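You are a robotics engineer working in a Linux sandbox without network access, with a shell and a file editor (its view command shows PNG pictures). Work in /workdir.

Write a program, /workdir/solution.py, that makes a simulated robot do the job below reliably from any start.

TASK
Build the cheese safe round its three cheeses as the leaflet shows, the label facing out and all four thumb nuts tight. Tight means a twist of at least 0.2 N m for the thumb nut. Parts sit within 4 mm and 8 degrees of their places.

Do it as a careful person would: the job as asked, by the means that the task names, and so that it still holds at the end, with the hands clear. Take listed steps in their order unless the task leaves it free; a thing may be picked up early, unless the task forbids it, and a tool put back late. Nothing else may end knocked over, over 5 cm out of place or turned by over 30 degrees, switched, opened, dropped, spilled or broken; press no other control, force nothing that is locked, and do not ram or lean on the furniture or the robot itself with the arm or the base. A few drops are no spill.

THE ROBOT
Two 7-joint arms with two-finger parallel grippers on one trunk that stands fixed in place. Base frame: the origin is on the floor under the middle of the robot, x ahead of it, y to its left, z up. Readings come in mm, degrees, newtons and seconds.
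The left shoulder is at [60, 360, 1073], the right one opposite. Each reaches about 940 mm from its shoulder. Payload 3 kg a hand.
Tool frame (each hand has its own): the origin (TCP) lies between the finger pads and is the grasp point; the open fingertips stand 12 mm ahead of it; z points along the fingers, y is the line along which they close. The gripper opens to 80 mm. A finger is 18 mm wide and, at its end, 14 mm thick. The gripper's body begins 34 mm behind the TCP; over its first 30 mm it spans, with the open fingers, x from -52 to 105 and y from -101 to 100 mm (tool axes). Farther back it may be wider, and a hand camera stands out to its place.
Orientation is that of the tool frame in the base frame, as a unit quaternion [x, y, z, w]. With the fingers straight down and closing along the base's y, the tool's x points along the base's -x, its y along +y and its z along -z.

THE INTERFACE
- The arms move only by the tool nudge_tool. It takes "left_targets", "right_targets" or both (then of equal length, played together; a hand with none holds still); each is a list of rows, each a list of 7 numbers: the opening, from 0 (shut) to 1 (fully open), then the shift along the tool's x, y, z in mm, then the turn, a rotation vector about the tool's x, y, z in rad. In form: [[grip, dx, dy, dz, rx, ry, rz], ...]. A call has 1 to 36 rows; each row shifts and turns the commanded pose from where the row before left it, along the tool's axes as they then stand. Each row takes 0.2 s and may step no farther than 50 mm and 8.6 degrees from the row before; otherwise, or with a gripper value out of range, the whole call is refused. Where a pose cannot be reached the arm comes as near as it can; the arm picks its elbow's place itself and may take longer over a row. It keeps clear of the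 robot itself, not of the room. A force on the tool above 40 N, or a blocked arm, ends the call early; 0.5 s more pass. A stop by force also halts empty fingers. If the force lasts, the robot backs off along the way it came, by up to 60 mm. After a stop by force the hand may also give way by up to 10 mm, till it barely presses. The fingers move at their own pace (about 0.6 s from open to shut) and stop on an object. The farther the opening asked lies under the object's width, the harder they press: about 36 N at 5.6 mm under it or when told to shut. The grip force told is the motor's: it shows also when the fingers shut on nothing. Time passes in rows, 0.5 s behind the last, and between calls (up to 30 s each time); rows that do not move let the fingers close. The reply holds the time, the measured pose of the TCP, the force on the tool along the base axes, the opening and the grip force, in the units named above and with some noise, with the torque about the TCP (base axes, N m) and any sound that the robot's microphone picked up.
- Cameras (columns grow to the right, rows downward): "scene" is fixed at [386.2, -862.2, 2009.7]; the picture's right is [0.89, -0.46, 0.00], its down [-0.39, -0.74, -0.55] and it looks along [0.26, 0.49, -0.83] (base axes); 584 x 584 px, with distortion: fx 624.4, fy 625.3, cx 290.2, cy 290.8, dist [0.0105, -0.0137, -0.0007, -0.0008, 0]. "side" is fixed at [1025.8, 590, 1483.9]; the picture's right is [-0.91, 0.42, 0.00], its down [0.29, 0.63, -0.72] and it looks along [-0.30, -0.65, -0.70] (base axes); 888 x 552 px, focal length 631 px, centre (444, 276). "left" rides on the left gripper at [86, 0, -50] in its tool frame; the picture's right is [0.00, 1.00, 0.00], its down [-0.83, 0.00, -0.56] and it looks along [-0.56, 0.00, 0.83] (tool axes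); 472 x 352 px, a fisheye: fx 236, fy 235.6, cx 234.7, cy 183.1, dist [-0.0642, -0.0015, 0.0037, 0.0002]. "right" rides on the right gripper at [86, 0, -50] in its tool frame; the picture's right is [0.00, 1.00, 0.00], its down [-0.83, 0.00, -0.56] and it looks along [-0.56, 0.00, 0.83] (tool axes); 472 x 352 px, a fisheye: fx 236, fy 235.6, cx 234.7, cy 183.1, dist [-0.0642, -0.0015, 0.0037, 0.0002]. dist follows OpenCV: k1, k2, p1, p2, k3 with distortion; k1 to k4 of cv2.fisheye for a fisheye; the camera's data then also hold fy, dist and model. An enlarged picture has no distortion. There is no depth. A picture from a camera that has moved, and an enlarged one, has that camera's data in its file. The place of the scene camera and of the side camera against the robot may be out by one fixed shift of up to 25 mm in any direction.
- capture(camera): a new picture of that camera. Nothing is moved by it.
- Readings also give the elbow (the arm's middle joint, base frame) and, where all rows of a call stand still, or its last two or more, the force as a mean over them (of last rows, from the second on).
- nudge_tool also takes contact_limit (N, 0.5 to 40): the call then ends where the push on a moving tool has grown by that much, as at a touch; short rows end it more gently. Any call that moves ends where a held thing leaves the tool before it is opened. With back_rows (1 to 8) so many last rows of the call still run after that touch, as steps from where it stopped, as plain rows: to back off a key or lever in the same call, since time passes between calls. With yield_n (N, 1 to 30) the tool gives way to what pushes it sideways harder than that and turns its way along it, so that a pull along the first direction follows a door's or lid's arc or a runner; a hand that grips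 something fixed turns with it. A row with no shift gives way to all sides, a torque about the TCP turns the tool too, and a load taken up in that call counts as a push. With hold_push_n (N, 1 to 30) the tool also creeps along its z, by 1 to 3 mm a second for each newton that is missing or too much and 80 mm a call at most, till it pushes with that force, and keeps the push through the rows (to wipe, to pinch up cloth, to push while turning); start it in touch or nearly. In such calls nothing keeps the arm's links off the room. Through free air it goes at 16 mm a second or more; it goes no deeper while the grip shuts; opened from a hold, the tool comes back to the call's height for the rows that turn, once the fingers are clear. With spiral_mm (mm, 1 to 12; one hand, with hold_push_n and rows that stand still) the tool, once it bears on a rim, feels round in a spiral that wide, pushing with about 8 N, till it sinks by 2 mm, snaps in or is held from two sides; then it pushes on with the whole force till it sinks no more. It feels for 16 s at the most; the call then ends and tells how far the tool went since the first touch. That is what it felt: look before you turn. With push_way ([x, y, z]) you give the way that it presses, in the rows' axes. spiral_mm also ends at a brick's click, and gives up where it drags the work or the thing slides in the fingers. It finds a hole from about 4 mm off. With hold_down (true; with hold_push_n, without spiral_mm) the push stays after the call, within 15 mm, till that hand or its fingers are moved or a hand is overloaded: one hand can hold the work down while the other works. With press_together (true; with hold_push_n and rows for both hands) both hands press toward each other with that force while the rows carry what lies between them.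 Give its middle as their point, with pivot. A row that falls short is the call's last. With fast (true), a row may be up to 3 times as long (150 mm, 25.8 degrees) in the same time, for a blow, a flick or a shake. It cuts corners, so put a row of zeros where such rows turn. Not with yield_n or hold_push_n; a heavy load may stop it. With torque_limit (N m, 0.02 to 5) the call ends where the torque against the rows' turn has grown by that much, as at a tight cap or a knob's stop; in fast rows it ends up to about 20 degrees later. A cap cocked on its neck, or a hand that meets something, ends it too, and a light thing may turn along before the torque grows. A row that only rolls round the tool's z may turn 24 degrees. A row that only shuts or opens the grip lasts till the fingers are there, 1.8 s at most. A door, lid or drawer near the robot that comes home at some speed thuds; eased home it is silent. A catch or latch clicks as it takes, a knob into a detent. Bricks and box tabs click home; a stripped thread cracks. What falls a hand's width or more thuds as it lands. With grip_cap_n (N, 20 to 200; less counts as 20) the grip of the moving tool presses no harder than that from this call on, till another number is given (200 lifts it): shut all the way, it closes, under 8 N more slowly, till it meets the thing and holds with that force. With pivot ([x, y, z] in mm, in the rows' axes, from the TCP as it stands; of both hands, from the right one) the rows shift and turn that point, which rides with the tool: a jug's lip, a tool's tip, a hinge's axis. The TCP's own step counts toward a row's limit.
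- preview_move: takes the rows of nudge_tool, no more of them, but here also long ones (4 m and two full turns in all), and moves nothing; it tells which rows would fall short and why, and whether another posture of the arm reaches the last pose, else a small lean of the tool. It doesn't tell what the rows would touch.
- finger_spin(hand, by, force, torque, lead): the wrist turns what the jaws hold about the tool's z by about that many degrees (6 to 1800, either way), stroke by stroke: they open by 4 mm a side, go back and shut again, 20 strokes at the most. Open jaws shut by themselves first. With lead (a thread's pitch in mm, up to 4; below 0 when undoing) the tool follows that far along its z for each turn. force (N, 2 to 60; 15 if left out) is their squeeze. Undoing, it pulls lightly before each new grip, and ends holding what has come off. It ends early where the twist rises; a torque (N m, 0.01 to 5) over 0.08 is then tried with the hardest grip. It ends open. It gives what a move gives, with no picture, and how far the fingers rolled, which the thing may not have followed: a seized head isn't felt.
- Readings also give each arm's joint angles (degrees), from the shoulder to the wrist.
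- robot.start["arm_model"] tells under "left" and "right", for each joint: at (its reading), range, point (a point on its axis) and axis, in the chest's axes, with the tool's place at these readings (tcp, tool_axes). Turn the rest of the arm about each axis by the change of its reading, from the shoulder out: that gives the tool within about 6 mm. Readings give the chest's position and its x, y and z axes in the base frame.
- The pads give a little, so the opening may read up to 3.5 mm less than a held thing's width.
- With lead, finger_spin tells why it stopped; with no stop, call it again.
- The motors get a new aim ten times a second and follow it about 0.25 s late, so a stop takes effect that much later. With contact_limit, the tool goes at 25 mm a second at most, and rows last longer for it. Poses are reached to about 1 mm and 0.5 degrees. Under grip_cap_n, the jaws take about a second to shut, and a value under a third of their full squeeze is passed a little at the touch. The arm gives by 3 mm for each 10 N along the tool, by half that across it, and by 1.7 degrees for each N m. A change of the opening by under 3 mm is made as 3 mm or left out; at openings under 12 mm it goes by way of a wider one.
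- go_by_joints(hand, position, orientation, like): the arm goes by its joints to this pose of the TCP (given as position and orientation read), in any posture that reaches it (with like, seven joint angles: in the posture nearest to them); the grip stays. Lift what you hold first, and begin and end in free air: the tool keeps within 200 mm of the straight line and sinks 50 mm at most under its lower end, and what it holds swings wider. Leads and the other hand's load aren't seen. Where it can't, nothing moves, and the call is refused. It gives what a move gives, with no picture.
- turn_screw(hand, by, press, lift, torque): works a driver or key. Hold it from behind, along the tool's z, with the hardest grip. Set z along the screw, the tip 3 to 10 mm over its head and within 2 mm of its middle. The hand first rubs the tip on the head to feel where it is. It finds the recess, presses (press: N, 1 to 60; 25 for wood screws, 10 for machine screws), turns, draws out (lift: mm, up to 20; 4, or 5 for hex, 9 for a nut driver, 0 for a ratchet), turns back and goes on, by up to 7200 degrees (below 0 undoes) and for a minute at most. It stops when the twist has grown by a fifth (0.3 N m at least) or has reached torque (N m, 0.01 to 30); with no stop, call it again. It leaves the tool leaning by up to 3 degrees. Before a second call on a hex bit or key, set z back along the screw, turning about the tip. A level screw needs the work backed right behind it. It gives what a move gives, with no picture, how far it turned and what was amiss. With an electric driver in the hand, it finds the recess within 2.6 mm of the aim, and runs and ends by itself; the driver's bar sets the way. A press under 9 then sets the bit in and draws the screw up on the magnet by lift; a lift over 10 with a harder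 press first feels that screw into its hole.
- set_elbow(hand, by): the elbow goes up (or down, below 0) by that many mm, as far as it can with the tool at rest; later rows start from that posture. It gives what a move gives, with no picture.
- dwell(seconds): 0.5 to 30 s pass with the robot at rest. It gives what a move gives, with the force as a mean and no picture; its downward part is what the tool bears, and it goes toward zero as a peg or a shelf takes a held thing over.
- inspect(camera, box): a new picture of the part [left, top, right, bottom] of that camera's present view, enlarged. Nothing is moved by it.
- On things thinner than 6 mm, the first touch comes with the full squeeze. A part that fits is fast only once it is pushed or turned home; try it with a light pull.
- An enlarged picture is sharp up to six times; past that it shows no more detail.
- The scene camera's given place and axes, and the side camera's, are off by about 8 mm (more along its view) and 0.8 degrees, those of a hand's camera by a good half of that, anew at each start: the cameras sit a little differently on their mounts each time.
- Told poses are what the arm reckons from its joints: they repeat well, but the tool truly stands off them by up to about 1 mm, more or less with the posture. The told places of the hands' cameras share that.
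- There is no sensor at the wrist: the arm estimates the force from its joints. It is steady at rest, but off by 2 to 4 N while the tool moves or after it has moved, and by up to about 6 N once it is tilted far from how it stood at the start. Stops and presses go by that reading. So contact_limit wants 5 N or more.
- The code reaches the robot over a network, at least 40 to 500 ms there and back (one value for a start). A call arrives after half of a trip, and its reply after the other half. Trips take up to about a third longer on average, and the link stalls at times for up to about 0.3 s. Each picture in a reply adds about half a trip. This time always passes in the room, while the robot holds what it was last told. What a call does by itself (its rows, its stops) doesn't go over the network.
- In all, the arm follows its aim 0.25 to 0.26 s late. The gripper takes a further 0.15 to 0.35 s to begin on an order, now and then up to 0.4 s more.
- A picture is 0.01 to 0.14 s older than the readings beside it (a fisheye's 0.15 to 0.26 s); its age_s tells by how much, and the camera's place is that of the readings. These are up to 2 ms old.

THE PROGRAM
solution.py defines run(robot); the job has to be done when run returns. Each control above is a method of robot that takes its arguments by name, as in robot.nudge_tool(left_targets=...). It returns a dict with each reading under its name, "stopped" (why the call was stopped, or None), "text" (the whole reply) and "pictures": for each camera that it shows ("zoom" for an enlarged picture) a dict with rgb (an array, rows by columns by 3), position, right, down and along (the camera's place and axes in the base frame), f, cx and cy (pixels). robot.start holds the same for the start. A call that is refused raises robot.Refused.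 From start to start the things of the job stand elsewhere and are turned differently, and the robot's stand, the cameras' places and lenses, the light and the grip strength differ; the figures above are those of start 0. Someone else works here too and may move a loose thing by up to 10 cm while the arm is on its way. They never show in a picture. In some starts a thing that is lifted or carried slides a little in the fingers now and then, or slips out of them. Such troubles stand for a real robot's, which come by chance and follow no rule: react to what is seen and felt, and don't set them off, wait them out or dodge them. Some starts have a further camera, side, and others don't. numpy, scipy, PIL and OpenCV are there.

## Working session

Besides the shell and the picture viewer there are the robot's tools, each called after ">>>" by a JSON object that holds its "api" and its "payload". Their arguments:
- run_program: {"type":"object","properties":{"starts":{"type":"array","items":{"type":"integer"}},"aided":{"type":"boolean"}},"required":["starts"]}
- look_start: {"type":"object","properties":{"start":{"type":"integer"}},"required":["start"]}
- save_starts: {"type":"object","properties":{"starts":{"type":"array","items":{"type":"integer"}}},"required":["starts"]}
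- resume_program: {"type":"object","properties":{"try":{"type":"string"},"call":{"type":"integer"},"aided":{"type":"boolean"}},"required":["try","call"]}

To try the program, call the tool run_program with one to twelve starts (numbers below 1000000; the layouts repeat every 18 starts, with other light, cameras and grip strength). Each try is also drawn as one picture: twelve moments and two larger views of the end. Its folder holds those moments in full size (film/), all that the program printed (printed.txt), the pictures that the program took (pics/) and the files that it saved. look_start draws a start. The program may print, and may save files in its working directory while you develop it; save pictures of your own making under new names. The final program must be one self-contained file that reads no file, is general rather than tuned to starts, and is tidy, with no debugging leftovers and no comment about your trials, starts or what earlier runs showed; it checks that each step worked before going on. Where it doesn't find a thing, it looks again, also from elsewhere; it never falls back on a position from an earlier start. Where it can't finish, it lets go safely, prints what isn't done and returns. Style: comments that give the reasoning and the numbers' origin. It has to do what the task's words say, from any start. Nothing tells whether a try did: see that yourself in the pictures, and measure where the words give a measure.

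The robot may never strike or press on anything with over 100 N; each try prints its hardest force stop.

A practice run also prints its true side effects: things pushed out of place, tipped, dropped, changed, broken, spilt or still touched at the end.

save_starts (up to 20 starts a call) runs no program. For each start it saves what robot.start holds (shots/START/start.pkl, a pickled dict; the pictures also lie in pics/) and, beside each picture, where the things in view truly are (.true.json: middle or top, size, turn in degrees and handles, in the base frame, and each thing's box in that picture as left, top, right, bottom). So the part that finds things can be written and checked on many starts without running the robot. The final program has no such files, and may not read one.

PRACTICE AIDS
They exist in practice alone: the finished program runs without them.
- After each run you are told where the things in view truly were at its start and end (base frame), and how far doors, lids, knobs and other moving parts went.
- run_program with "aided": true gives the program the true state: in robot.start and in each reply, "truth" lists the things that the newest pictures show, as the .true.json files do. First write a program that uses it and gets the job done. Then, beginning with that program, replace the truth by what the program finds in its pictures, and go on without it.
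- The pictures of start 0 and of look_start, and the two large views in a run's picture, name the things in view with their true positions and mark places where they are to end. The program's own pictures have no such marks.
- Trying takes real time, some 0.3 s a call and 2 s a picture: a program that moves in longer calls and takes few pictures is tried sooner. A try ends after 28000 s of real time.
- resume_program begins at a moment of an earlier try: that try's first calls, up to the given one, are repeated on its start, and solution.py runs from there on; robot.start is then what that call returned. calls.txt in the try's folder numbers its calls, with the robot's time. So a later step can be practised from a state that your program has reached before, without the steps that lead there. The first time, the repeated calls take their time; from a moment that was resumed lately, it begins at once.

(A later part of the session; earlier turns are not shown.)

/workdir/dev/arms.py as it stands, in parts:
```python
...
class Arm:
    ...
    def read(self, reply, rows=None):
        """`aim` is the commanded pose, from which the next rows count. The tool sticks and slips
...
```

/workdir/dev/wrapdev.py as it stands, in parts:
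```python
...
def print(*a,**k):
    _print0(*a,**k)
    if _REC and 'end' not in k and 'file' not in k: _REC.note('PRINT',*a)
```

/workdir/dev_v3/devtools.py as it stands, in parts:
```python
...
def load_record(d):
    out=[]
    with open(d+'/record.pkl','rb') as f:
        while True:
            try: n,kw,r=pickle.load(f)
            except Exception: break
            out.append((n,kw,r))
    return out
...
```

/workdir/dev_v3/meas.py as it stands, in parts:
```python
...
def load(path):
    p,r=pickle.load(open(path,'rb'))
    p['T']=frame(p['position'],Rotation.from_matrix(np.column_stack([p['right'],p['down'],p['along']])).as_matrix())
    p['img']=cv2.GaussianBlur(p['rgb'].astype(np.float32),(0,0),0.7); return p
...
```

```bash
cd /workdir; cat dev/x5.py; cat dev/load.py; python3 - <<'E'
exec(open('/workdir/dev/load.py').read())
for run,idx in (('019_start30',(36,37,38)),('018_start48',(36,37)),('019_start49',(35,36,37))):
    R=load_record('/workdir/runs/'+run)
    for i in idx:
        print(run,i,R[i][0],{k:(np.round(v,3).tolist() if isinstance(v,list) else v) for k,v in R[i][1].items()})
        print('   ',R[i][2]['text'][:1200])
E
```

```text
# ---- dev: drop injection
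import re as _re
_S=int((_re.findall(r'start(\d+)$',_os.getcwd())or[-1])[0]); _RNG=np.random.default_rng(_S)
_CH=['goat cheese','ashed cheese','washed cheese']; _PA=['long panel','short panel','labelled panel']; _NU=[f'nut {i}' for i in (1,2,3,4)]; _PO=[f'post {i}' for i in (1,2,3,4)]
# plan: ({kind: which of them (in order of first taking) are dropped}, skipped steps)
PLANS={'pa':({'panel':(0,2)},['roof']+_NU),'pb':({'panel':(1,3)},['roof']+_NU),
       'cheese':({'cheese':(0,1,2),'post':(0,3)},_PA+['roof']+_NU),
       'nut':({'nut':(0,1,2,3),'roof':(),'rack':(0,)},_PA),
       'short':({},[]),'lean':({},['roof']+_NU),'lean2':({},['roof']+_NU),'base':({'panel':(1,)},[]),
       'drag':({'post':(1,2),'panel':(0,)},['roof']+_NU)}
exec(INJECT_SRC)
SKIPS={s:PLANS[k][1] for s,k in INJECT.items()}
_DROP=PLANS[INJECT[_S]][0] if _S in INJECT else {}; _DONE=set(); _SEEN={}; _HAND={}
_play1=Rig.play
def _inject(s,rows,**o):
    for arm,own in rows.items():
        p=arm.held
        if not p or o: continue
        k=p.kind.split()[-1]; seen=_SEEN.setdefault(k,[])
        if id(p) not in seen: seen.append(id(p)); _HAND[id(p)]='left' if arm.name=='left' and _RNG.random()<(.5 if k=='panel' else .3) else 'right'
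        if seen.index(id(p)) in _DROP.get(k,()) and id(p) not in _DONE and len(own)>=8 and not isinstance(arm.grip,Makeshift) and arm.name in(_HAND[id(p)],'right'):
            _DONE.add(id(p)); i=max(int(len(own)*(_RNG.uniform(.3,.95) if arm.name=='left' else _RNG.uniform(.15,.6))),2)
            _REC.note('INJECT',p.kind,arm.name,i,len(own))
            _play1(s,{a:q[:i] for a,q in rows.items() if q[:i]})
            if k!='rack':
                cloud=s.cloud(); st=arm.stance(arm.aim); ang={'panel':14,'post':20}.get(k,70); opts=[]
                for up in (0,15,30,50):
                    for sg in _RNG.permutation([1,-1]):
                        t=raised(arm.aim,up)@turn('x' if k=='panel' else 'y',sg*ang)
                        if clearance(t,arm.span+16,cloud,p)>8 and table_clearance(t,arm.span+16,p)>(22 if k in('panel','post') else 5) and arm.reaches(t,15) and (arm.want_of_bend(t)<12 or k=='panel'): opts.append((up,t))
                if opts: _play1(s,{arm:arm.rows([raised(arm.aim,opts[0][0]),opts[0][1]],20)})
            arm.opening=min(arm.width+20,80); _play1(s,{arm:arm.still(3)})
            return 'the held thing left the tool (injected)'
    return _play1(s,rows,**o)
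Rig.play=_inject
if INJECT.get(_S) in('lean','lean2'):
    _cp0=Builder.check_panel_hold
    def _cp(s):
        arm=s.right; p=arm.held; w=len([q for q in s.built() if q.kind in PANELS]); sg=({0:1,1:1,2:-1} if INJECT[_S]=='lean' else {0:-1,2:1,3:0}).get(w)
        if sg is not None and w not in _DONE:
            _DONE.add(w); inward=s.base.place-s.pose_of(p)[:3,3]; way=np.sign(arm.aim[:3,1]@inward)
            _REC.note('INJECT lean',p.kind,sg)
            _play1(s,{arm:arm.rows([arm.aim@turn('x',4*sg*way)],20)}); arm.opening=30.; _play1(s,{arm:arm.still(3)})
            raise Mishap('the held thing left the tool (injected)')
        return _cp0(s)
    Builder.check_panel_hold=_cp
if INJECT.get(_S)=='base':
    _co0=Builder.carry_out
    def _co(s,step):
        n=len(s.built())
        if n in(2,8,11,13) and n not in _DONE:
            _DONE.add(n); _REC.note('INJECT base belief',_p(s.base.pose)); s.base.pose=shift(25,-20)@s.base.pose@turn('z',5); s.follow(s.base)
            s.lost.append(s.top_board()); s.find_lost(); _REC.note('INJECT base found',_p(s.base.pose))
        _co0(s,step)
    Builder.carry_out=_co
if INJECT.get(_S) in('nut','base','short'):
    def _sn(s,rod):
        arm=s.right; nut=next((n for n in s.loose('nut') if s.is_on_rod(n,rod)),None)
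        if nut is None or not (arm.held or s.take(arm,nut,nut_grips())): nut=s.start_nut(rod)
        s.leave(arm); s.stroke(nut,22.); s.let_go(arm); nut.seat=inverse(s.base.pose)@nut.pose
    Builder.set_nut=_sn
if INJECT.get(_S)=='drag':
    def _pull(s,part,d):
        aim=part.middle[:2]+d
        try: s.drag(part,lambda carried,yaws:20*(np.linalg.norm(carried(part.shape.middle)[...,:2]-aim,axis=-1)-8).clip(0))
        except Failure as e: print('DRAGTEST',e)
        _REC.note('DRAGGED',part.kind,'aim',aim,'got',part.middle)
    _pr0,_fb0=Builder.park_roof,Builder.fetch_base; _ONCE=set()
    def _pr(s):
        if 'roof' not in _ONCE: _ONCE.add('roof'); _pull(s,s.all_of('roof')[0],(-35,-20))
        _pr0(s)
    def _fb(s):
        if 'base' not in _ONCE: _ONCE.add('base'); _pull(s,s.base,(-15,-40))
        _fb0(s)
    Builder.park_roof,Builder.fetch_base=_pr,_fb
# offline loader: exec all sources + devtools, and load checkpoints
import sys,pickle,io
D='/workdir/dev/'
for f in 'geo shapes vision finder arms routes bench builder devtools'.split(): exec(compile(open(D+f+'.py').read(),D+f+'.py','exec'))
class _Up(pickle.Unpickler):
    def persistent_load(s,i):
        return None if i=='robot' else TOPPLED[i[6:]] if i[:6]=='topld:' else SHAPES.get(i[6:],SHAPES['nut']) if i[:6]=='shape:' else globals()[i[6:]]
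def ck(run,i): return _Up(open(f'/workdir/runs/{run}/ck{i:02d}.pkl','rb')).load()
def P_(P): return np.r_[P[:3,3],yaw_of(P),tilt_of(P)]
019_start30 36 nudge_tool {'right_targets': [[0.745, 0.1, 0.001, 3.517, 0.0, 0.0, 0.0], [0.745, 0.1, 0.002, 3.517, 0.0, 0.0, 0.0], [0.745, 0.099, 0.003, 3.517, 0.0, 0.0, 0.0], [0.745, 0.0, 0.0, 0.0, 0.0, 0.0, 0.0]], 'contact_limit': 7.0}
    clock: 81.0
left_position: [639.7, 469.7, 1019.5]
left_orientation: [0.0, 1.0, 0.002, -0.002]
left_contact_force: [0.0, -0.2, -0.7]
left_moment: [-0.02, 0.09, 0.01]
left_gripper_width: 80.1
left_grip_force: 0.1
left_joint angles: [-14.5, 10.1, 4.0, 113.3, -1.1, 56.7, -9.9]
left_elbow: [193.8, 388.9, 1370.0]
right_position: [754.2, -99.0, 766.9]
right_orientation: [0.768, -0.64, -0.002, 0.001]
right_contact_force: [-1.8, -1.0, 2.0]
right_moment: [-0.03, -0.16, 0.12]
right_gripper_width: 60.1
right_grip_force: 0.1
right_joint angles: [10.4, 59.7, 14.2, 72.8, -16.0, 49.6, -72.1]
right_elbow: [364.2, -284.1, 1163.1]
right joints allow a turn about the tool's z of: [210.0, -150.0]
chest position: [-0.1, 0.1, 1073.0]
chest axes: [[1.0, 0.0, 0.0], [0.0, 1.0, 0.0], [0.0, 0.0, 1.0]]
019_start30 37 nudge_tool {'right_targets': [[0.0, 0.0, 0.0, 0.0, 0.0, 0.0, 0.0]]}
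    clock: 83.0
left_position: [639.7, 469.7, 1019.4]
left_orientation: [0.0, 1.0, 0.002, -0.002]
left_contact_force: [0.1, 0.0, -0.6]
left_mean force: [0.2, -0.09, -0.65]
left_moment: [-0.04, 0.1, 0.01]
left_gripper_width: 80.1
left_grip_force: 0.1
left_joint angles: [-14.5, 10.1, 4.0, 113.3, -1.1, 56.7, -9.9]
left_elbow: [193.8, 388.9, 1370.0]
right_position: [753.7, -99.2, 766.6]
right_orientation: [0.768, -0.641, 0.002, -0.001]
right_contact_force: [-0.4, -0.3, 2.7]
right_mean force: [-2.47, -0.1, 3.14]
right_moment: [-0.2, 0.34, 0.02]
right_gripper_width: 46.6
right_grip_force: 26.5
right_joint angles: [10.5, 59.4, 14.0, 73.4, -16.3, 49.0, -71.8]
right_elbow: [364.1, -284.2, 1165.0]
right joints allow a turn about the tool's z of: [210.0, -150.0]
chest position: [-0.1, 0.1, 1073.0]
chest axes: [[1.0, 0.0, 0.0], [0.0, 1.0, 0.0], [0.0, 0.0, 1.0]]
019_start30 38 nudge_tool {'right_targets': [[0.0, 0.0, 0.0, 0.0, 0.0, -0.0, -0.0], [0.0, -6.682, 1.763, -0.006, -0.0, 0.0, 0.087], [0.0, -6.503, 2.339, -0.007, -0.0, 0.0, 0.087], [0.0, 0.0, 0.0, 0.0, 0.0, 0.0, 0.0]]}
    clock: 85.6
left_position: [639.6, 469.8, 1019.5]
left_orientation: [0.0, 1.0, 0.002, -0.002]
left_contact_force: [0.1, -0.1, -0.6]
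left_moment: [-0.03, 0.08, 0.03]
left_gripper_width: 80.1
left_grip_force: 0.0
left_joint angles: [-14.5, 10.1, 4.0, 113.3, -1.1, 56.7, -9.9]
left_elbow: [193.8, 388.9, 1370.0]
right_position: [748.2, -87.2, 766.6]
right_orientation: [0.71, -0.704, 0.0, -0.001]
right_contact_force: [-4.1, 1.1, -0.4]
right_moment: [-0.2, -0.42, -0.05]
right_gripper_width: 46.6
right_grip_force: 26.3
right_joint angles: [12.5, 59.1, 12.6, 73.7, -14.3, 48.7, -62.0]
right_elbow: [361.1, -275.0, 1166.1]
right joints allow a turn about the tool's z of: [200.0, -160.0]
chest position: [-0.2, 0.1, 1073.0]
chest axes: [[1.0, 0.0, 0.0001], [0.0, 1.0, 0.0], [-0.0001, 0.0, 1.0]]
stops so far: 1, the hardest at 40 N
stopped in row 4 (right hand): the force on the tool passed its limit at 40 N (the readings are from after the stop); the commanded pose is now the measured one
018_start48 36 nudge_tool {'right_targets': [[0.745, 0.013, 0.098, 3.463, 0.0, 0.0, 0.0], [0.745, 0.012, 0.098, 3.463, 0.0, 0.0, 0.0], [0.745, 0.01, 0.099, 3.463, 0.0, 0.0, 0.0], [0.745, 0.0, 0.0, 0.0, 0.0, 0.0, 0.0]], 'contact_limit': 7.0}
    clock: 59.2
left_position: [639.2, 469.7, 1021.1]
left_orientation: [0.0, 1.0, 0.001, 0.0]
left_contact_force: [-0.9, 2.4, 1.0]
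left_moment: [-0.12, 0.08, -0.16]
left_gripper_width: 79.9
left_grip_force: 0.0
left_joint angles: [-15.1, 9.8, 4.6, 113.6, -1.0, 56.6, -10.0]
left_elbow: [192.1, 388.9, 1369.8]
right_position: [753.3, -100.6, 766.4]
right_orientation: [0.767, -0.641, -0.001, -0.001]
right_contact_force: [3.5, -2.5, 0.7]
right_moment: [0.05, 0.51, 0.11]
right_gripper_width: 59.9
right_grip_force: 0.0
right_joint angles: [10.0, 59.4, 14.5, 73.5, -16.5, 49.1, -71.7]
right_elbow: [363.9, -285.3, 1164.9]
right joints allow a turn about the tool's z of: [210.0, -150.0]
chest position: [-0.1, -0.2, 1072.9]
chest axes: [[1.0, 0.0, 0.0], [0.0, 1.0, 0.0], [0.0, 0.0, 1.0]]
018_start48 37 nudge_tool {'right_targets': [[0.0, 0.0, 0.0, 0.0, 0.0, 0.0, 0.0]]}
    clock: 61.0
left_position: [639.2, 469.7, 1021.1]
left_orientation: [0.0, 1.0, 0.001, 0.0]
left_contact_force: [-0.8, 2.4, 0.9]
left_mean force: [-0.92, 2.33, 0.94]
left_moment: [-0.17, 0.07, -0.16]
left_gripper_width: 79.9
left_grip_force: 0.1
left_joint angles: [-15.1, 9.8, 4.6, 113.6, -1.0, 56.6, -10.0]
left_elbow: [192.1, 388.9, 1369.8]
right_position: [753.5, -100.5, 767.5]
right_orientation: [0.767, -0.642, 0.001, -0.001]
right_contact_force: [4.4, -0.9, 3.1]
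right_mean force: [3.44, -1.04, 2.65]
right_moment: [-0.19, 0.54, 0.06]
right_gripper_width: 46.6
right_grip_force: 26.4
right_joint angles: [10.0, 59.2, 14.5, 73.8, -16.6, 48.8, -71.6]
right_elbow: [364.1, -286.0, 1166.0]
right joints allow a turn about the tool's z of: [210.0, -150.0]
chest position: [-0.1, -0.2, 1072.9]
chest axes: [[1.0, 0.0, 0.0], [0.0, 1.0, 0.0], [0.0, 0.0, 1.0]]
019_start49 35 nudge_tool {'right_targets': [[0.745, 0.004, -0.066, 3.337, -0.0, -0.0, 0.001], [0.745, 0.005, -0.067, 3.337, -0.0, -0.0, 0.001], [0.745, 0.005, -0.068, 3.337, -0.0, -0.0, 0.001], [0.745, 0.0, 0.0, 0.0, 0.0, 0.0, 0.0]], 'contact_limit': 7.0}
    clock: 68.6
left_position: [640.7, 469.4, 1019.2]
left_orientation: [0.002, 1.0, 0.0, -0.001]
left_contact_force: [-2.0, 0.7, 0.4]
left_moment: [-0.08, -0.28, 0.02]
left_gripper_width: 80.0
left_grip_force: 0.0
left_joint angles: [-16.4, 10.3, 6.0, 113.2, -1.3, 56.7, -10.0]
left_elbow: [194.0, 390.0, 1369.0]
right_position: [771.1, -40.8, 767.3]
right_orientation: [-0.664, 0.748, -0.001, 0.001]
right_contact_force: [1.1, 1.3, -0.4]
right_moment: [-0.24, 0.13, 0.08]
right_gripper_width: 60.1
right_grip_force: 0.1
right_joint angles: [18.7, 68.8, 9.9, 54.5, -11.1, 57.5, -54.9]
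right_elbow: [361.9, -242.9, 1112.0]
right joints allow a turn about the tool's z of: [190.0, -160.0]
chest position: [-0.1, 0.0, 1073.1]
chest axes: [[1.0, 0.0, 0.0], [0.0, 1.0, 0.0], [0.0, 0.0, 1.0]]
019_start49 36 nudge_tool {'right_targets': [[0.0, 0.0, 0.0, 0.0, 0.0, 0.0, 0.0]]}
    clock: 70.5
left_position: [640.7, 469.4, 1019.2]
left_orientation: [0.002, 1.0, 0.0, -0.001]
left_contact_force: [-1.9, 0.6, 0.3]
left_mean force: [-1.94, 0.67, 0.26]
left_moment: [-0.06, -0.25, 0.02]
left_gripper_width: 80.0
left_grip_force: 0.1
left_joint angles: [-16.4, 10.3, 6.0, 113.2, -1.3, 56.7, -10.0]
left_elbow: [194.0, 390.0, 1369.0]
right_position: [770.9, -40.7, 767.3]
right_orientation: [-0.665, 0.747, -0.001, 0.001]
right_contact_force: [0.4, 0.0, 2.2]
right_mean force: [0.94, 1.06, 0.01]
right_moment: [-0.16, 0.57, 0.33]
right_gripper_width: 46.6
right_grip_force: 22.9
right_joint angles: [18.7, 68.7, 9.9, 54.6, -11.1, 57.4, -54.9]
right_elbow: [361.9, -242.9, 1112.0]
right joints allow a turn about the tool's z of: [190.0, -160.0]
chest position: [-0.1, 0.0, 1073.1]
chest axes: [[1.0, 0.0, 0.0], [0.0, 1.0, 0.0], [0.0, 0.0, 1.0]]
019_start49 37 nudge_tool {'right_targets': [[0.0, 5.15, 5.921, -0.017, 0.0, 0.0, 0.087], [0.0, 0.0, 0.0, 0.0, 0.0, 0.0, 0.0]]}
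    clock: 72.4
left_position: [640.7, 469.4, 1019.2]
left_orientation: [0.002, 1.0, 0.0, -0.001]
left_contact_force: [-1.6, 0.6, 0.0]
left_moment: [-0.08, -0.25, 0.05]
left_gripper_width: 80.0
left_grip_force: 0.1
left_joint angles: [-16.4, 10.3, 6.0, 113.2, -1.3, 56.7, -10.0]
left_elbow: [194.0, 390.0, 1369.0]
right_position: [764.6, -44.1, 766.8]
right_orientation: [-0.638, 0.77, -0.001, 0.002]
right_contact_force: [-0.5, 0.8, 1.1]
right_moment: [-0.15, -0.27, -0.04]
right_gripper_width: 46.6
right_grip_force: 23.0
right_joint angles: [18.5, 66.2, 9.4, 59.3, -10.6, 55.0, -50.9]
right_elbow: [360.9, -245.1, 1126.2]
right joints allow a turn about the tool's z of: [180.0, -170.0]
chest position: [-0.1, 0.0, 1073.1]
chest axes: [[1.0, 0.0, 0.0], [0.0, 1.0, 0.0], [0.0, 0.0, 1.0]]
stops so far: 1, the hardest at 40 N
stopped in row 2 (right hand): the force on the tool passed its limit at 40 N (the readings are from after the stop); the commanded pose is now the measured one
```

```bash
cd /workdir; cat dev/shapes.py
```

```text
# ----------------------------------------------------------------------------
# The parts. Sizes are measured from enlarged pictures; each part's origin is
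# the middle of its underside.
# ----------------------------------------------------------------------------

TABLE = 740.0                       # height of the table top
TABLE_AREA = ((550, -750), (990, 550))   # its usable part; the leaflet stands behind
TABLE_BLOCK = np.array([[(545, -755, 0), (1250, 555, TABLE)]])   # what the hands keep out of
FLOOR, DECK, ROD_TOP = 14.0, 20.0, 166.0  # base: recess and sockets, top face, rod tips
RODS = [(95, 70), (-95, 70), (95, -70), (-95, -70)]
POST_HEIGHT, PANEL_HEIGHT, SLAT_TOP = 130.0, 123.0, 10.8
GROOVE = 7.0                        # from a post's middle to the floor of a groove
RAIL = 109.0                        # a panel's top rail begins at this height
EAVES = FLOOR + POST_HEIGHT         # the roof lies on the posts
ROOF = 10.0                         # its thickness
SLATE_TOP, STAND_FLOOR = 8.0, 8.0   # what the cheeses and the panels stand on at first


def outline(points, z):
    return [((*a, z), (*b, z)) for a, b in zip(points, points[1:] + points[:1])]


def rectangle(half_x, half_y, z, at=(0, 0)):
    return outline([(at[0] + sx * half_x, at[1] + sy * half_y)
                    for sx, sy in ((-1, -1), (1, -1), (1, 1), (-1, 1))], z)


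def circle(radius, z, at=(0, 0)):
    angles = np.arange(16) * np.pi / 8
    return outline([(at[0] + radius * np.cos(a), at[1] + radius * np.sin(a)) for a in angles], z)


def block(half_x, half_y, low, high, at=(0, 0)):
    return (at[0] - half_x, at[1] - half_y, low), (at[0] + half_x, at[1] + half_y, high)


def uprights(points, low, high):
    return [((*p, low), (*p, high)) for p in points]


def block_edges(half_x, half_y, low, high, at=(0, 0)):
    foot = rectangle(half_x, half_y, low, at)
    return foot + rectangle(half_x, half_y, high, at) + uprights([a[:2] for a, _ in foot], low, high)


def along_edges(edges, spacing):
    """Points on the edges, with the edges' directions there."""
    points, directions = [np.zeros((0, 3))], [np.zeros((0, 3))]
    for a, b in np.array(edges, float):
        length = np.linalg.norm(b - a)
        count = max(1, round(length / spacing))
        points.append(a + np.outer((np.arange(count) + 0.5) / count, b - a))
        directions.append(np.tile((b - a) / length, (count, 1)))
    return np.vstack(points), np.vstack(directions)


def lattice(low, high, spacing):
    ticks = [np.linspace(a, b, int(np.ceil((b - a) / spacing)) + 1) for a, b in zip(low, high)]
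    return np.stack(np.meshgrid(*ticks, indexing="ij"), -1).reshape(-1, len(ticks))


def skin_of(boxes, rounds=(), spacing=7.0):
    """Points on the faces of boxes and turned bodies; they stand for them in clearance checks."""
    points = []
    for low, high in boxes:
        inner = lattice(low, high, spacing)
        points.append(inner[(np.isclose(inner, low) | np.isclose(inner, high)).any(1)])
    for x, y, profile in rounds:
        line = np.array([(0, profile[0][1]), *profile, (0, profile[-1][1])])
        for a, b in zip(line, line[1:]):
            points += [[(x + r * np.cos(angle), y + r * np.sin(angle), z) for angle in np.arange(0, 6.28, 6.28 / int(r + 2))]
                       for r, z in np.linspace(a, b, int(np.linalg.norm(b - a) / spacing) + 2)[1:]]
    return np.vstack(points)


class Shape:
    """Boxes hide things and are in the way, edges are what a picture shows.
    Rounds are turned bodies (x, y, [(radius, z), ...]), seen by their outline.
    `face_edges` lie on a thin part's faces and run together when it is seen edge-on.
    `top` is the height of the face seen from above, `bore` the radius kept
    clear of its dark middle, `period` the turn after which it looks the same."""

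    def __init__(self, boxes=(), edges=(), rounds=(), face_edges=(), spacing=5.0,
                 top=None, colour=None, bore=0.0, period=180):
        self.boxes = np.array(boxes, float).reshape(-1, 2, 3)
        self.points, self.directions = along_edges(edges, spacing)
        self.on_faces = along_edges(face_edges, spacing)
        self.spacing, self.top, self.colour, self.bore, self.period = spacing, top, colour, bore, period
        angles = np.arange(40) * np.pi / 20
        self.rounds = [np.array([(x + r * np.cos(a), y + r * np.sin(a), z)
                                 for r, z in profile for a in angles]) for x, y, profile in rounds]
        around = [(body.min(0), body.max(0)) for body in self.rounds]
        self.bulk = np.array(list(self.boxes) + around)
        self.low, self.high = self.bulk[:, 0].min(0), self.bulk[:, 1].max(0)
        self.skin = skin_of(self.boxes, rounds)
        # Points 3 mm inside: two thin parts in one plane would hardly reach into each other's skin.
        cores = [(np.minimum(low + 3, high - 3), high - 3) for low, high in self.boxes]
        self.core = np.vstack([skin_of([box]) for box in cores] + [self.bulk.mean(1)])
        self.hull = np.vstack([corners(*box) for box in self.boxes] + self.rounds)
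        self.middle = UP * self.high[2] / 2
        self.is_round = not len(self.boxes)

    def resting(self, attitude):
        """Turned like this, with its middle over the origin and its lowest point on the plane."""
        x, y, _ = apply(attitude, self.middle)
        return shift(-x, -y, -apply(attitude, self.hull)[:, 2].min()) @ attitude

    def seen_from(self, eye):
        """Edge points and directions for an eye at this place of the shape's frame."""
        points, directions = [self.points], [self.directions]
        if abs(eye[1]) > 25:
            points.append(self.on_faces[0])
            directions.append(self.on_faces[1])
        for body in self.rounds:
            rays = body - eye
            ahead = rays.mean(0) / np.linalg.norm(rays.mean(0))
            across = np.linalg.svd(ahead[None])[2][1:]
            flat = rays @ across.T / np.maximum(rays @ ahead, 1.0)[:, None]
            rim = body[cv2.convexHull((1000 * flat).astype(np.float32), returnPoints=False)[:, 0]]
            more = along_edges(list(zip(rim, np.roll(rim, -1, 0))), self.spacing)
            points.append(more[0])
            directions.append(more[1])
        return np.vstack(points), np.vstack(directions)


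class RodEnd(Shape):
    """Only the two flanks count: the rings of a rod's tip and of its hole are too easily mixed up."""

    def seen_from(self, eye):
        points, directions = super().seen_from(eye)
        flanks = np.abs(directions[:, 2]) > 0.9
        return points[flanks], directions[flanks]


class FlatPanel(Shape):
    """A panel that lies shows only its upper face clearly: its outline, and that of the gauze."""

    def __init__(self, standing):
        half = standing.high[0]
        rings = [[(-x, 0, z), (x, 0, z), (x, 0, PANEL_HEIGHT - z), (-x, 0, PANEL_HEIGHT - z)]
                 for x, z in ((half, 0), (half - 19.3, 15))]
        super().__init__(standing.boxes, [(ring[i - 1], ring[i]) for ring in rings for i in range(4)],
                         spacing=4.0, colour=standing.colour)

    def seen_from(self, eye):
        return self.points + (0, 3 * np.sign(eye[1]), 0), self.directions


def base_shape():
    """A board's foot is lost in its shadow, so only the top's edges count."""
    edges = rectangle(118, 93, DECK) + rectangle(87.25, 46.35, DECK)
    for rod in RODS:
        edges += rectangle(13.9, 13.9, DECK, rod)
    rods = [(*rod, [(2.7, FLOOR), (2.8, ROD_TOP - 1), (2, ROD_TOP)]) for rod in RODS]
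    return Shape([block(118, 93, 0, DECK)], edges, rods, top=DECK, colour="wood")


def rack_shape():
    boxes = [block(78, 45, 5, SLAT_TOP)]
    edges = [((-76, y, SLAT_TOP), (76, y, SLAT_TOP))
             for slat in range(6) for y in (15.4 * slat - 45, 15.4 * slat - 32)]
    for end in (-82, 82):
        boxes.append(block(4, 45, 0, 28, (end, 0)))
        edges += block_edges(3.85, 44.85, 0, 27.7, (end, 0))    # the bars' edges are eased
    return Shape(boxes, edges, top=SLAT_TOP, colour="pale wood")


def post_section(half=13, groove=4):
    """The grooves, 8 wide and 6 deep, lie in the +x and +y faces."""
    return [(-half, -half), (half, -half), (half, -groove), (GROOVE, -groove), (GROOVE, groove), (half, groove),
            (half, half), (groove, half), (groove, GROOVE), (-groove, GROOVE), (-groove, half), (-half, half)]


def post_top_shape():
    """Only the top face, with its eased edges: among the walls the rest of a post misleads more than it tells."""
    return Shape([block(13, 13, -1, 0)], outline(post_section(12.85, 4.1), 0) + circle(4.1, 0), spacing=1.2)


def post_shape():
    section = post_section()
    edges = outline(section, POST_HEIGHT) + circle(4.05, POST_HEIGHT) + outline(section, 0)
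    edges += uprights([p for p in section if 13 in np.abs(p)], 0, POST_HEIGHT)
    pieces = [(-13, -13, 7, 7), (7, -13, 13, -4), (-13, 7, -4, 13), (4, 4, 13, 13)]
    boxes = [((a, b, 0), (c, d, POST_HEIGHT)) for a, b, c, d in pieces]
    return Shape(boxes, edges, spacing=2.5, top=POST_HEIGHT, colour="wood", bore=6.0, period=360)


def panel_shape(half, colour):
    """A frame 6 thick with rails of 14 and stiles of 20; the gauze hides nothing."""
    boxes = [block(half, 3, 0, 14), block(half, 3, RAIL, PANEL_HEIGHT),
             block(10, 3, 14, RAIL, (10 - half, 0)), block(10, 3, 14, RAIL, (half - 10, 0))]
    # Seen edge-on, only the corners and the top rail's joint tell how high it is: more points there.
    marks = [((x, y - 0.25, z), (x, y + 0.25, z))
             for x in (-half, half) for z in (0, RAIL, PANEL_HEIGHT) for y in np.linspace(-1.8, 1.8, 7)]
    edges = block_edges(half, 3.2, 0, PANEL_HEIGHT)     # the bright wood bleeds over its edges by 0.2 mm
    return Shape(boxes, edges + marks, face_edges=block_edges(half - 20, 3, 14, RAIL),
                 spacing=4.0, top=PANEL_HEIGHT, colour=colour)


def roof_shape():
    edges = rectangle(118, 93, ROOF)
    for rod in RODS:
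        edges += circle(4.0, ROOF, rod)
    return Shape([block(118, 93, 0, ROOF), block(45, 8, ROOF, 34)], edges, top=ROOF, colour="wood")


def turned_shape(profile, top, colour):
    return Shape(rounds=[(0, 0, profile)], spacing=2.0, top=top, colour=colour, period=1)


SHAPES = {
    "base": base_shape(),
    "rack": rack_shape(),
    "post": post_shape(),
    "post top": post_top_shape(),
    "roof": roof_shape(),
    "long panel": panel_shape(87, "cream"),
    "short panel": panel_shape(62, "cream"),
    "labelled panel": panel_shape(87, "blue"),
    "nut": turned_shape([(11.7, 0), (12.3, 0.6), (12.3, 12.8), (10.4, 15.2), (6, 17.3), (1, 18)], 13.0, "brass"),
    "goat cheese": turned_shape([(18.5, 0), (21.3, 3), (22.4, 10), (22.4, 18), (21, 27), (18, 30.5)], 20.0, "white"),
    "washed cheese": turned_shape([(19, 0), (21.3, 3), (22, 10), (22, 24), (21, 33), (18, 36)], 22.0, "orange"),
    "ashed cheese": turned_shape([(20, 0), (22, 3), (21.5, 8), (13.5, 44), (10, 47.5)], 22.0, "grey"),
    "slate": Shape([block(115, 35, 0, SLATE_TOP)], rectangle(115, 35, SLATE_TOP), top=SLATE_TOP, colour="dark"),
    "stand": Shape([block(53, 34, 0, 32)]),     # the piece of the stand under one panel
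    "rod end": RodEnd(rounds=[(0, 0, [(2.95, -9), (2.95, -2)])], spacing=0.5),
}
PANELS = ("labelled panel", "long panel", "short panel")
# How the tall parts look once they have toppled. A post's grooves may lie on any side, so they are left out.
TOPPLED = {kind: FlatPanel(SHAPES[kind]) for kind in PANELS}
TOPPLED["post"] = Shape([block(13, 13, 0, POST_HEIGHT)], block_edges(13, 13, 0, POST_HEIGHT), spacing=2.5, colour="wood")


class Part:
    """A thing with its pose: in the base frame, or in the tool frame of the hand that holds it."""

    def __init__(self, kind, pose, hand=None, shape=None):
        self.kind, self.pose, self.hand = kind, pose, hand
        self.shape = shape or SHAPES[kind]
        self.home = None        # where it last stood on the table, once it has been taken
        self.seat = None        # its pose on the base, once it is built in

    @property
    def place(self):
        return self.pose[:3, 3]

    @property
    def middle(self):
        return apply(self.pose, self.shape.middle)

    @property
    def has_fallen(self):
        return tilt_of(self.pose) > 45

    def footprint(self):
        """A level frame on the table under its middle, and its half lengths in that frame."""
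        level = placed(*self.middle[:2], TABLE, yaw_of(self.pose))
        return level, np.abs(apply(inverse(level) @ self.pose, self.shape.hull)).max(0)[:2]


def hand_boxes(opening):
    """The gripper in its tool frame: body, flange, the wrist on whichever side it may be, a box
    on the body's back, the camera on its stalk; last, three boxes for each finger."""
    boxes = [block(24, 102, -48, -34), block(35, 104, -160, -48), block(46, 46, -170, -95), block(110, 110, -290, -170),
             ((-52, -17, -100), (-24, 17, -40)), ((24, -6, -105), (85, 6, -56)), ((74, -13, -80), (110, 13, -39))]
    for side in (-1, 1):
        boxes.append(block(9, 7, -6, 12, (0, side * (opening / 2 + 7))))
        boxes.append(block(10.5, 10, -20, -6, (0, side * (opening / 2 + 11))))
        boxes.append(block(10.5, 13, -34, -20, (0, side * (opening / 2 + 14))))
    return np.array(boxes, float)


@cache
def hand_skin(opening):
    return skin_of(hand_boxes(opening), spacing=10.0)
```

```bash
cd /workdir; grep -h "^\[.*\] stopped" runs/*/log.txt | grep -v "as much as was asked" | sed 's/.*stopped in row [0-9]* //' | cut -c1-90 | sort | uniq -c | sort -rn | head -20; echo; grep -n "passed its limit" runs/01[6-9]*/log.txt | grep "\] stopped" | cut -c1-110
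```

```text
     51 (right hand): the held thing left the tool; the commanded pose is now the measured one
     39 (right hand): the torque grew by the amount asked; the commanded pose is now the measured 
     15 (right hand): the arm was blocked (forearm on something outside); the commanded pose is no
     13 (right hand): the force on the tool passed its limit at 40 N (the readings are from after 
     12 (left hand): the held thing left the tool; the commanded pose is now the measured one
      2 (left hand): the force on the tool passed its limit at 40 N (the readings are from after t
      1 [561 1115] stopped finger_spin the jaws are shut, and hold nothing
      1 [560 1113] stopped finger_spin the jaws are shut, and hold nothing
      1 [559 1111] stopped finger_spin the jaws are shut, and hold nothing
      1 [558 1109] stopped finger_spin the grip shut on nothing
      1 [557 1087] stopped finger_spin the grip shut on nothing
      1 [448 905] stopped finger_spin the jaws are shut, and hold nothing
      1 [447 903] stopped finger_spin the jaws are shut, and hold nothing
      1 [446 901] stopped finger_spin the jaws are shut, and hold nothing
      1 [445 899] stopped finger_spin the jaws are shut, and hold nothing
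      1 [444 897] stopped finger_spin the grip shut on nothing
      1 [400 556] stopped finger_spin the grip shut on nothing
      1 [330 647] stopped finger_spin the twist at the wrist rose to the torque asked for
      1 (left hand): the force on the tool passed its limit at 47 N (the readings are from after t
      1 (left hand): the arm was blocked; the commanded pose is now the measured one

runs/016_start18/log.txt:543:[546 970] stopped nudge_tool stopped in row 13 (left hand): the force on the tool
runs/017_start36/log.txt:35:[31 66] stopped nudge_tool stopped in row 11 (right hand): the force on the tool p
runs/018_start39/log.txt:338:[337 669] stopped nudge_tool stopped in row 6 (left hand): the force on the tool 
runs/018_start44/log.txt:129:[127 250] stopped nudge_tool stopped in row 6 (right hand): the force on the tool
runs/018_start44/log.txt:134:[130 257] stopped nudge_tool stopped in row 6 (right hand): the force on the tool
runs/019_start30/log.txt:44:[38 86] stopped nudge_tool stopped in row 4 (right hand): the force on the tool pa
runs/019_start30/log.txt:47:[39 87] stopped nudge_tool stopped in row 2 (right hand): the force on the tool pa
runs/019_start30/log.txt:401:[401 877] stopped nudge_tool stopped in row 2 (left hand): the force on the tool 
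runs/019_start39/log.txt:43:[37 77] stopped nudge_tool stopped in row 6 (right hand): the force on the tool pa
runs/019_start41/log.txt:568:[597 1158] stopped nudge_tool stopped in row 4 (right hand): the force on the too
runs/019_start43/log.txt:363:[367 703] stopped nudge_tool stopped in row 20 (right hand): the force on the too
runs/019_start49/log.txt:43:[37 72] stopped nudge_tool stopped in row 2 (right hand): the force on the tool pa
```

```bash
cd /workdir; p(){ grep '^\[' runs/$1/log.txt | awk -v a=$2 -v b=$3 '{n=substr($1,2)+0; if(n>=a&&n<=b)print}' | sed 's/{.contact_limit.: \([0-9]*\).0}/CL\1/; s/stopped nudge_tool.*as was asked.*/STOP/; s/  */ /g' | cut -c1-${4:-170}; }; declare -f p > /tmp/p.sh; echo 017_36; p 017_start36 28 32; echo 018_44; p 018_start44 124 131; echo 019_41; p 019_start41 592 599; echo 019_43; p 019_start43 362 369
```

```text
017_36
[28 60] play r1 [ 751.7 -600.8 785.6 244.84 -0.11 0.47] w15.5 g41.0 F[ 1.1 2.5 -0.1] M[-0.33 0.07 -0.13] 
[28 60] PRINT Starting the step again: the held thing left the tool (injected).
[29 61] play l2 [ 639.2 469.5 1020.1 180.11 -0.11 -0.11] w80.0 g0.0 F[ 0.8 -0.7 0.4] M[0.27 0.05 0. ] r2 [ 751.7 -600.8 785.7 244.84 -0.11 0.47] w15.5 g41.5 F[ 1. 2.7 -0.
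[30 63] play r1 [ 752.3 -601.1 801.8 244.84 -0.23 0.28] w15.5 g41.1 F[ 0.1 1.1 -3.5] M[-0.03 0. -0.29] 
[31 66] stopped nudge_tool stopped in row 11 (right hand): the force on the tool passed its limit at 40 N (the readings are from after th
[31 66] play r12 [ 690.5 -684.7 788.8 187.11 0.01 0.11] w0.0 g31.2 F[ 0.1 1.5 -1.3] M[-0.28 -0.15 -0.09] 
[31 66] PRINT Starting the step again: stopped in row 11 (right hand): the force on the tool passed its limit at 40 N (the readings are from after the stop); the commande
[32 68] play l2 [ 639.1 469.6 1020.1 180.11 -0.11 -0.11] w80.0 g0.0 F[ 1.3 -0.3 -2.3] M[0.15 0.16 0.14] r2 [ 690.4 -684.6 787.9 187.22 -0.1 0.24] w0.0 g31.0 F[ 0.7 0.9 -0
018_44
[124 243] play r6 [ 707.7 -388.3 821. 263.24 0.8 4.35] w43.7 g8.6 F[ 0.6 1.9 30.2] M[ 0.18 -1.88 -0.05] 
[124 243] PRINT Starting the step again: the right arm ended 22 mm and 4 degrees off its aim.
[125 244] play l2 [ 639.9 469.4 1020.2 180. -0.11 -0.23] w80.0 g0.1 F[ 0.7 -0.4 0.4] M[0.1 0.28 0.05] r2 [ 707.8 -388.2 820.9 263.24 0.8 4.35] w43.7 g8.6 F[ 1.7 1.9 30.3]
[126 248] play r15 [ 699. -388.8 869.9 263.27 2.03 0.04] w43.7 g8.6 F[-1.5 1.5 -2.8] M[-0.12 -0.11 -0.04] CL12 
[127 250] stopped nudge_tool stopped in row 6 (right hand): the force on the tool passed its limit at 40 N (the readings are from after the
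[127 250] play r6 [ 699.6 -388.6 826.6 263.27 1.94 0.11] w43.7 g8.5 F[-0.8 0.8 -1.5] M[ 0.09 -0.17 0.03] 
[127 250] PRINT Starting the step again: stopped in row 6 (right hand): the force on the tool passed its limit at 40 N (the readings are from after the stop); the command
[128 252] play l2 [ 639.5 469.6 1020.2 180. -0.11 -0.23] w80.0 g0.0 F[-0.1 -0.2 -0.5] M[ 0.15 0.21 -0.02] r2 [ 699.2 -388.7 826.7 263.35 2.03 0.04] w43.7 g8.6 F[-2.1 0.7 
[129 255] play r10 [ 699.1 -388.7 872. 263.35 2.03 0.04] w43.7 g8.1 F[-1.5 1. -2.9] M[-0.06 -0.17 -0.11] CL12 
[130 257] stopped nudge_tool stopped in row 6 (right hand): the force on the tool passed its limit at 40 N (the readings are from after the
[130 257] play r6 [ 700. -388.6 826.5 263.43 2.03 0.04] w43.7 g8.6 F[-2.4 0.1 -0.1] M[-0.01 -0.47 -0.04] 
[130 257] PRINT Starting the step again: stopped in row 6 (right hand): the force on the tool passed its limit at 40 N (the readings are from after the stop); the command
[131 258] play l2 [ 639.5 469.7 1020. 180. -0.11 -0.23] w80.0 g0.1 F[ 0.2 -0.7 -1.1] M[0.2 0.27 0.02] r2 [ 699.7 -388.6 826.7 263.27 2.03 0.04] w43.7 g8.3 F[-1.9 0.3 -0.5
019_41
[592 1140] play r21 [ 630. -540.5 1020.4 180. 0.34 -0.11] w80.0 g0.1 F[ 1.3 -0.3 0.1] M[ 0.08 0.35 -0.05] 
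[594 1151] play r19 [ 771.5 -112. 794. 251.77 0.32 0.05] w80.0 g0.0 F[ 0.6 -0.4 0.4] M[0.16 0.26 0.02] 
[595 1153] play r8 [ 770.4 -110.9 768.5 251.7 -0.19 0.13] w80.0 g0.1 F[0.4 0.5 1.3] M[-0.11 0.17 -0.08] CL7 
[596 1156] STOP
[596 1156] play r18 [ 770.8 -110.8 760.4 251.77 -0.16 -0.03] w80.0 g0.1 F[0.8 1.2 2. ] M[-0.03 0.11 0.01] CL7 
[597 1158] stopped nudge_tool stopped in row 4 (right hand): the force on the tool passed its limit at 40 N (the readings are from after the
[597 1158] play r6 [ 779.1 -104.5 760.3 251.7 -0.23 -0.12] w80.0 g0.1 F[0.1 0.8 0.9] M[0.01 0.02 0.02] {'hold_push_n': 12, 'push_way': [0.00279340228794855, -0.0004482250
[598 1159] play r2 [ 778.6 -104.8 799.9 251.7 -0.32 -0.05] w80.0 g0.1 F[1. 0.1 0.9] M[ 0.02 0.31 -0.05] 
[599 1160] play l2 [ 640.3 469.8 1020.9 180.11 0.23 -0. ] w19.4 g0.1 F[-0.5 3.2 0.1] M[-0.42 -0.21 0.2 ] r2 [ 778.8 -104.7 800.1 251.7 -0.32 -0.05] w80.0 g0.1 F[1.1 0.2 1
019_43
[362 685] play r3 [650.6 150.5 799. 180. 0.46 -0.11] w38.2 g0.1 F[0.7 0.5 0. ] M[-0.05 0.04 -0.13] 
[363 685] fit nut sup 0.97 d [ 0.63 -0.08 0.15 0. 0. -0. ] at [649.37 150.08 740.15 180. 0. ]
[364 693] play r30 [ 695.2 -167.2 803.6 377.72 0.36 0.06] w80.0 g0.1 F[1.5 0.1 1.4] M[-0.08 0.06 0.07] 
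[365 695] play r8 [ 694.6 -167.7 776.7 377.61 -0.15 -0.21] w80.0 g0.1 F[ 1.5 -0.4 0. ] M[-0.08 0.19 0.13] CL7 
[366 698] STOP
[366 698] play r19 [ 694.9 -167.4 766.6 377.72 -0.1 0.13] w80.0 g0.1 F[1.6 0.1 1.9] M[-0.12 0.14 0.1 ] CL7 
[367 703] stopped nudge_tool stopped in row 20 (right hand): the force on the tool passed its limit at 40 N (the readings are from after th
[367 703] play r20 [647. 10. 758.9 377.72 -0.11 0.02] w80.0 g0.0 F[1.1 1.2 0.1] M[-0.35 0.04 -0.1 ] {'hold_push_n': 12, 'push_way': [0.0016682302157697763, 0.002284315235
[368 704] play r2 [647. 9.5 798.2 377.72 -0.1 0.13] w80.0 g0.1 F[ 1.1 1. -0.6] M[-0.24 0.21 -0.09] 
[369 706] play l2 [ 641.1 469.9 1021.2 179.77 0. -0.11] w19.3 g0.1 F[-1.7 -0.8 0.3] M[ 0.19 -0.06 0.07] r2 [647.2 9.5 798.1 377.72 -0.1 0.13] w80.0 g0.0 F[ 1.1 0.8 -0.4] 
```

```bash
cd /workdir; source /tmp/p.sh; cat runs/019_start39/printed.txt | cut -c1-200; grep -n "INJECT\|PRINT" runs/019_start39/log.txt | cut -c1-160; tail -60 runs/019_start39/log.txt | cut -c1-150; cat dev/rs.py
```

```text
0 look round 23; 1 clear the roof out of the way 39; Starting the step again: stopped in row 6 (right hand): the force on the tool passed its limit at 40 N (the readings are from after the stop); the 
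2 bring the base within reach 23; 3 rack 30; 4 slide the base to the work place 18; 5 goat cheese 25; 6 ashed cheese 23; 7 washed cheese 33; 8 post 1 44; 9 post 2 49; 10 post 3 67; 11 post 4 70; 12 lo
13 short panel 373; 14 short panel 77; Starting the step again: the held thing left the tool (injected).

FAILED labelled panel Failure('the labelled panel is not to be found')
45:[37 77] PRINT Starting the step again: stopped in row 6 (right hand): the force on the tool passed its limit at 40 N (the readings are from after the stop); 
287:[271 536] INJECT short panel left 21 32
291:[274 545] PRINT Starting the step again: the held thing left the tool (injected).
481:[490 1006] INJECT labelled panel right 10 22
485:[493 1012] PRINT Starting the step again: the held thing left the tool (injected).
662:[620 1394] PRINT 
[602 1323]   make_out wide labelled panel sup 0.25 middle [ 628.42 -165.92  759.7 ] yaw 88 tilt 98 up [-0.06  0.99 -0.14]
[602 1323]   make_out wide labelled panel sup 0.29 middle [ 661.8  -215.4   799.49] yaw 84 tilt 4 up [0.02 0.07 1.  ]
[602 1323]   make_out wide labelled panel sup 0.17 middle [ 806.68 -179.73  796.69] yaw 90 tilt 25 up [-0.01 -0.43  0.9 ]
[602 1323]   make_out wide labelled panel sup 0.24 middle [ 675.14 -120.55  801.61] yaw 85 tilt 0 up [-0. -0.  1.]
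[602 1323]   make_out wide labelled panel sup 0.16 middle [ 743.98 -123.68  801.39] yaw 99 tilt 0 up [ 0. -0.  1.]
[602 1323]   make_out wide labelled panel sup 0.17 middle [ 820.33 -184.49  801.31] yaw 90 tilt 0 up [-0.  0.  1.]
[602 1323]   make_out wide labelled panel sup 0.26 middle [741.99 -36.88 743.39] yaw 87 tilt 90 up [-0.  1.  0.]
[602 1323]   make_out wide labelled panel sup 0.17 middle [631.65 -74.42 752.8 ] yaw 88 tilt 96 up [ 0.03  0.99 -0.11]
[602 1323]   make_out wide labelled panel sup 0.24 middle [ 848.52 -126.52  743.08] yaw 90 tilt 90 up [ 0.  1. -0.]
[603 1359] play l7 [ 582.    289.9  1080.1   200.04   -0.15   -0.21] w80.0 g0.2 F[ 0.2  1.3 -2. ] M[-0.16  0.07  0.08] r21 [ 601.6  -219.3  1079.8   1
[606 1363] play l9 [ 652.2    19.6  1020.    200.15    0.04    0.23] w80.0 g0.1 F[ 0.7 -1.6 -2.4] M[0.17 0.18 0.09] r11 [ 731.5  -290.2  1009.3   130.
[609 1368] play l14 [ 712.1   129.5  1010.5   109.95    0.12    0.23] w80.0 g0.1 F[-0.4 -1.1 -2. ] M[ 0.02  0.01 -0.02] r11 [ 671.   -439.7  1009.4   
[612 1373] play l8 [ 712.5   369.6  1009.9   129.94   -0.21   -0.35] w80.0 g0.0 F[-0.9  0.3 -1.8] M[-0.2   0.06  0.04] r14 [ 751.9  -290.   1009.4   2
[614 1373]   make_out wide labelled panel sup 0.90 middle [ 738.11 -124.17  749.31] yaw 88 tilt 90 up [-0.07  1.   -0.01]
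[615 1386] play r8 [ 786.   -137.8   894.    344.13    0.15   -0.21] w79.6 g0.0 F[0.2 0.3 0. ] M[-0.16 -0.05 -0.04] l8 [ 640.1   469.8  1019.7   179.7
[617 1390] play r14 [ 716.1  -169.4   894.7   244.11   -0.32   -0.07] w79.6 g0.1 F[-1.   1.3 -0.1] M[-0.21 -0.21  0.09]  
[619 1394] play r14 [697.8  -94.1  894.7  144.25   0.33   0.11] w79.6 g0.0 F[0.3 0.4 0.1] M[-0.23 -0.04 -0.15]  
[620 1394]   make_out close labelled panel sup 0.48 middle [ 738.23 -122.74  750.75] yaw 88 tilt 90 up [-0.1  1.  -0. ]
[620 1394]   make_out wide labelled panel sup 0.22 middle [ 649.65 -115.09  798.04] yaw 84 tilt 17 up [-0.02 -0.3   0.95]
[620 1394]   make_out wide labelled panel sup 0.10 middle [642.87 -35.05 811.93] yaw 101 tilt 9 up [-0.14 -0.04  0.99]
[620 1394]   make_out wide labelled panel sup 0.22 middle [ 689.35 -119.    800.96] yaw 85 tilt 3 up [-0.04 -0.02  1.  ]
[620 1394]   make_out wide labelled panel sup 0.00 middle [ 736. -201.  743.] yaw 87 tilt 90 up [0. 1. 0.]
[620 1394]   make_out wide labelled panel sup 0.31 middle [ 641.26 -195.46  801.08] yaw 84 tilt 17 up [-0.01 -0.3   0.95]
[620 1394]   make_out wide labelled panel sup 0.31 middle [ 628.55 -164.39  750.72] yaw 89 tilt 90 up [-0.  1. -0.]
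[620 1394]   make_out wide labelled panel sup 0.24 middle [ 694.35 -117.79  801.49] yaw 88 tilt 0 up [-0. -0.  1.]
[620 1394]   make_out wide labelled panel sup 0.13 middle [ 740.41 -197.55  827.96] yaw 82 tilt 20 up [ 0.33 -0.08  0.94]
[620 1394]   make_out wide labelled panel sup 0.17 middle [679.71 -30.83 801.72] yaw 89 tilt 0 up [-0. -0.  1.]
[620 1394]   make_out wide labelled panel sup 0.25 middle [743.01 -33.1  743.25] yaw 86 tilt 90 up [-0.  1. -0.]
[620 1394]   make_out wide labelled panel sup 0.22 middle [ 653.98 -146.9   805.35] yaw 89 tilt 19 up [-0.02 -0.32  0.95]
[620 1394]   make_out wide labelled panel sup 0.20 middle [698.87 -28.19 801.93] yaw 85 tilt 0 up [-0.  0.  1.]
[620 1394]   make_out wide labelled panel sup 0.18 middle [630.73 -67.33 746.25] yaw 88 tilt 87 up [-0.06  1.    0.05]
[620 1394]   make_out wide labelled panel sup 0.27 middle [ 848.16 -126.58  743.04] yaw 89 tilt 90 up [-0.  1. -0.]
[620 1394] EXC Traceback (most recent call last):
  File "solution.py", line 2870, in run
    b.carry_out(step)
    ~~~~~~~~~~~^^^^^^
  File "solution.py", line 2060, in carry_out
    step()
    ~~~~^^
  File "solution.py", line 2597, in set_panel
    arm, panel = self.right, self.fetch_panel(kind)
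                             ~~~~~~~~~~~~~~~~^^^^^^
  File "solution.py", line 2539, in fetch_panel
    self.drag(panel, edge_goal(panel, self.surroundings(panel)[1]))
    ~~~~~~~~~^^^^^^^^^^^^^^^^^^^^^^^^^^^^^^^^^^^^^^^^^^^^^^^^^^^^^^
  File "solution.py", line 2256, in drag
    self.find_lost()
    ~~~~~~~~~~~~~~^^
  File "solution.py", line 1788, in find_lost
    self.search(self.lost[0])
    ~~~~~~~~~~~^^^^^^^^^^^^^^
  File "solution.py", line 1784, in search
    raise Failure(f"the {part.kind} is not to be found")
<run_path>.Failure: the labelled panel is not to be found

[620 1394] PRINT 
FAILED labelled panel Failure('the labelled panel is not to be found')
[621 1426] play l2 [ 640.    469.9  1019.7   179.77    0.11    0.11] w80.0 g0.2 F[ 1.3 -0.2 -2.9] M[-0.07  0.16 -0.07] r2 [697.8  -94.2  894.7  144.25
[622 1427] play l2 [ 640.    470.   1019.7   180.34    0.11    0.11] w80.0 g0.0 F[ 0.9 -0.2 -3.3] M[-0.02  0.13 -0.07]  
[623 1431] play r12 [ 628.6  -539.9  1021.2   179.89   -0.23   -0.  ] w79.6 g0.0 F[ 1.3  1.4 -0.2] M[-0.2   0.22 -0.05]  
# replay the survey on recorded runs and compare with the old checkpoint
exec(open('/workdir/dev/load.py').read())
import itertools
def records(d):
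    with open(d+'/record.pkl','rb') as f:
        while True: yield pickle.load(f)
class Replay:
    class Refused(Exception): pass
    def __init__(s,d): s.it=records(d); s.start=decoded(next(s.it)[2])
    def __getattr__(s,name):
        def call(**kw):
            n,k,r=next(s.it); assert n==name,(n,name); return decoded(r)
        return call
for run in sys.argv[1:]:
    t=time.time(); b=Builder(Replay('/workdir/runs/'+run))
    try: b.survey()
    except Exception as e: print(run,'EXC',repr(e)); continue
    try: old=ck(run,1)
    except Exception as e: print(run,'no ck',len(b.parts)); continue
    worst=[]
    for p in b.parts:
        q=min(old.all_of(p.kind),key=lambda q:np.linalg.norm(q.place-p.place)); d=gap(p.pose,q.pose)
        if d[0]>1 or d[1]>1.5 and not p.shape.is_round: worst.append((p.kind,np.round(d,1)))
    print(run,len(b.parts),'%.0fs'%(time.time()-t),worst)
```

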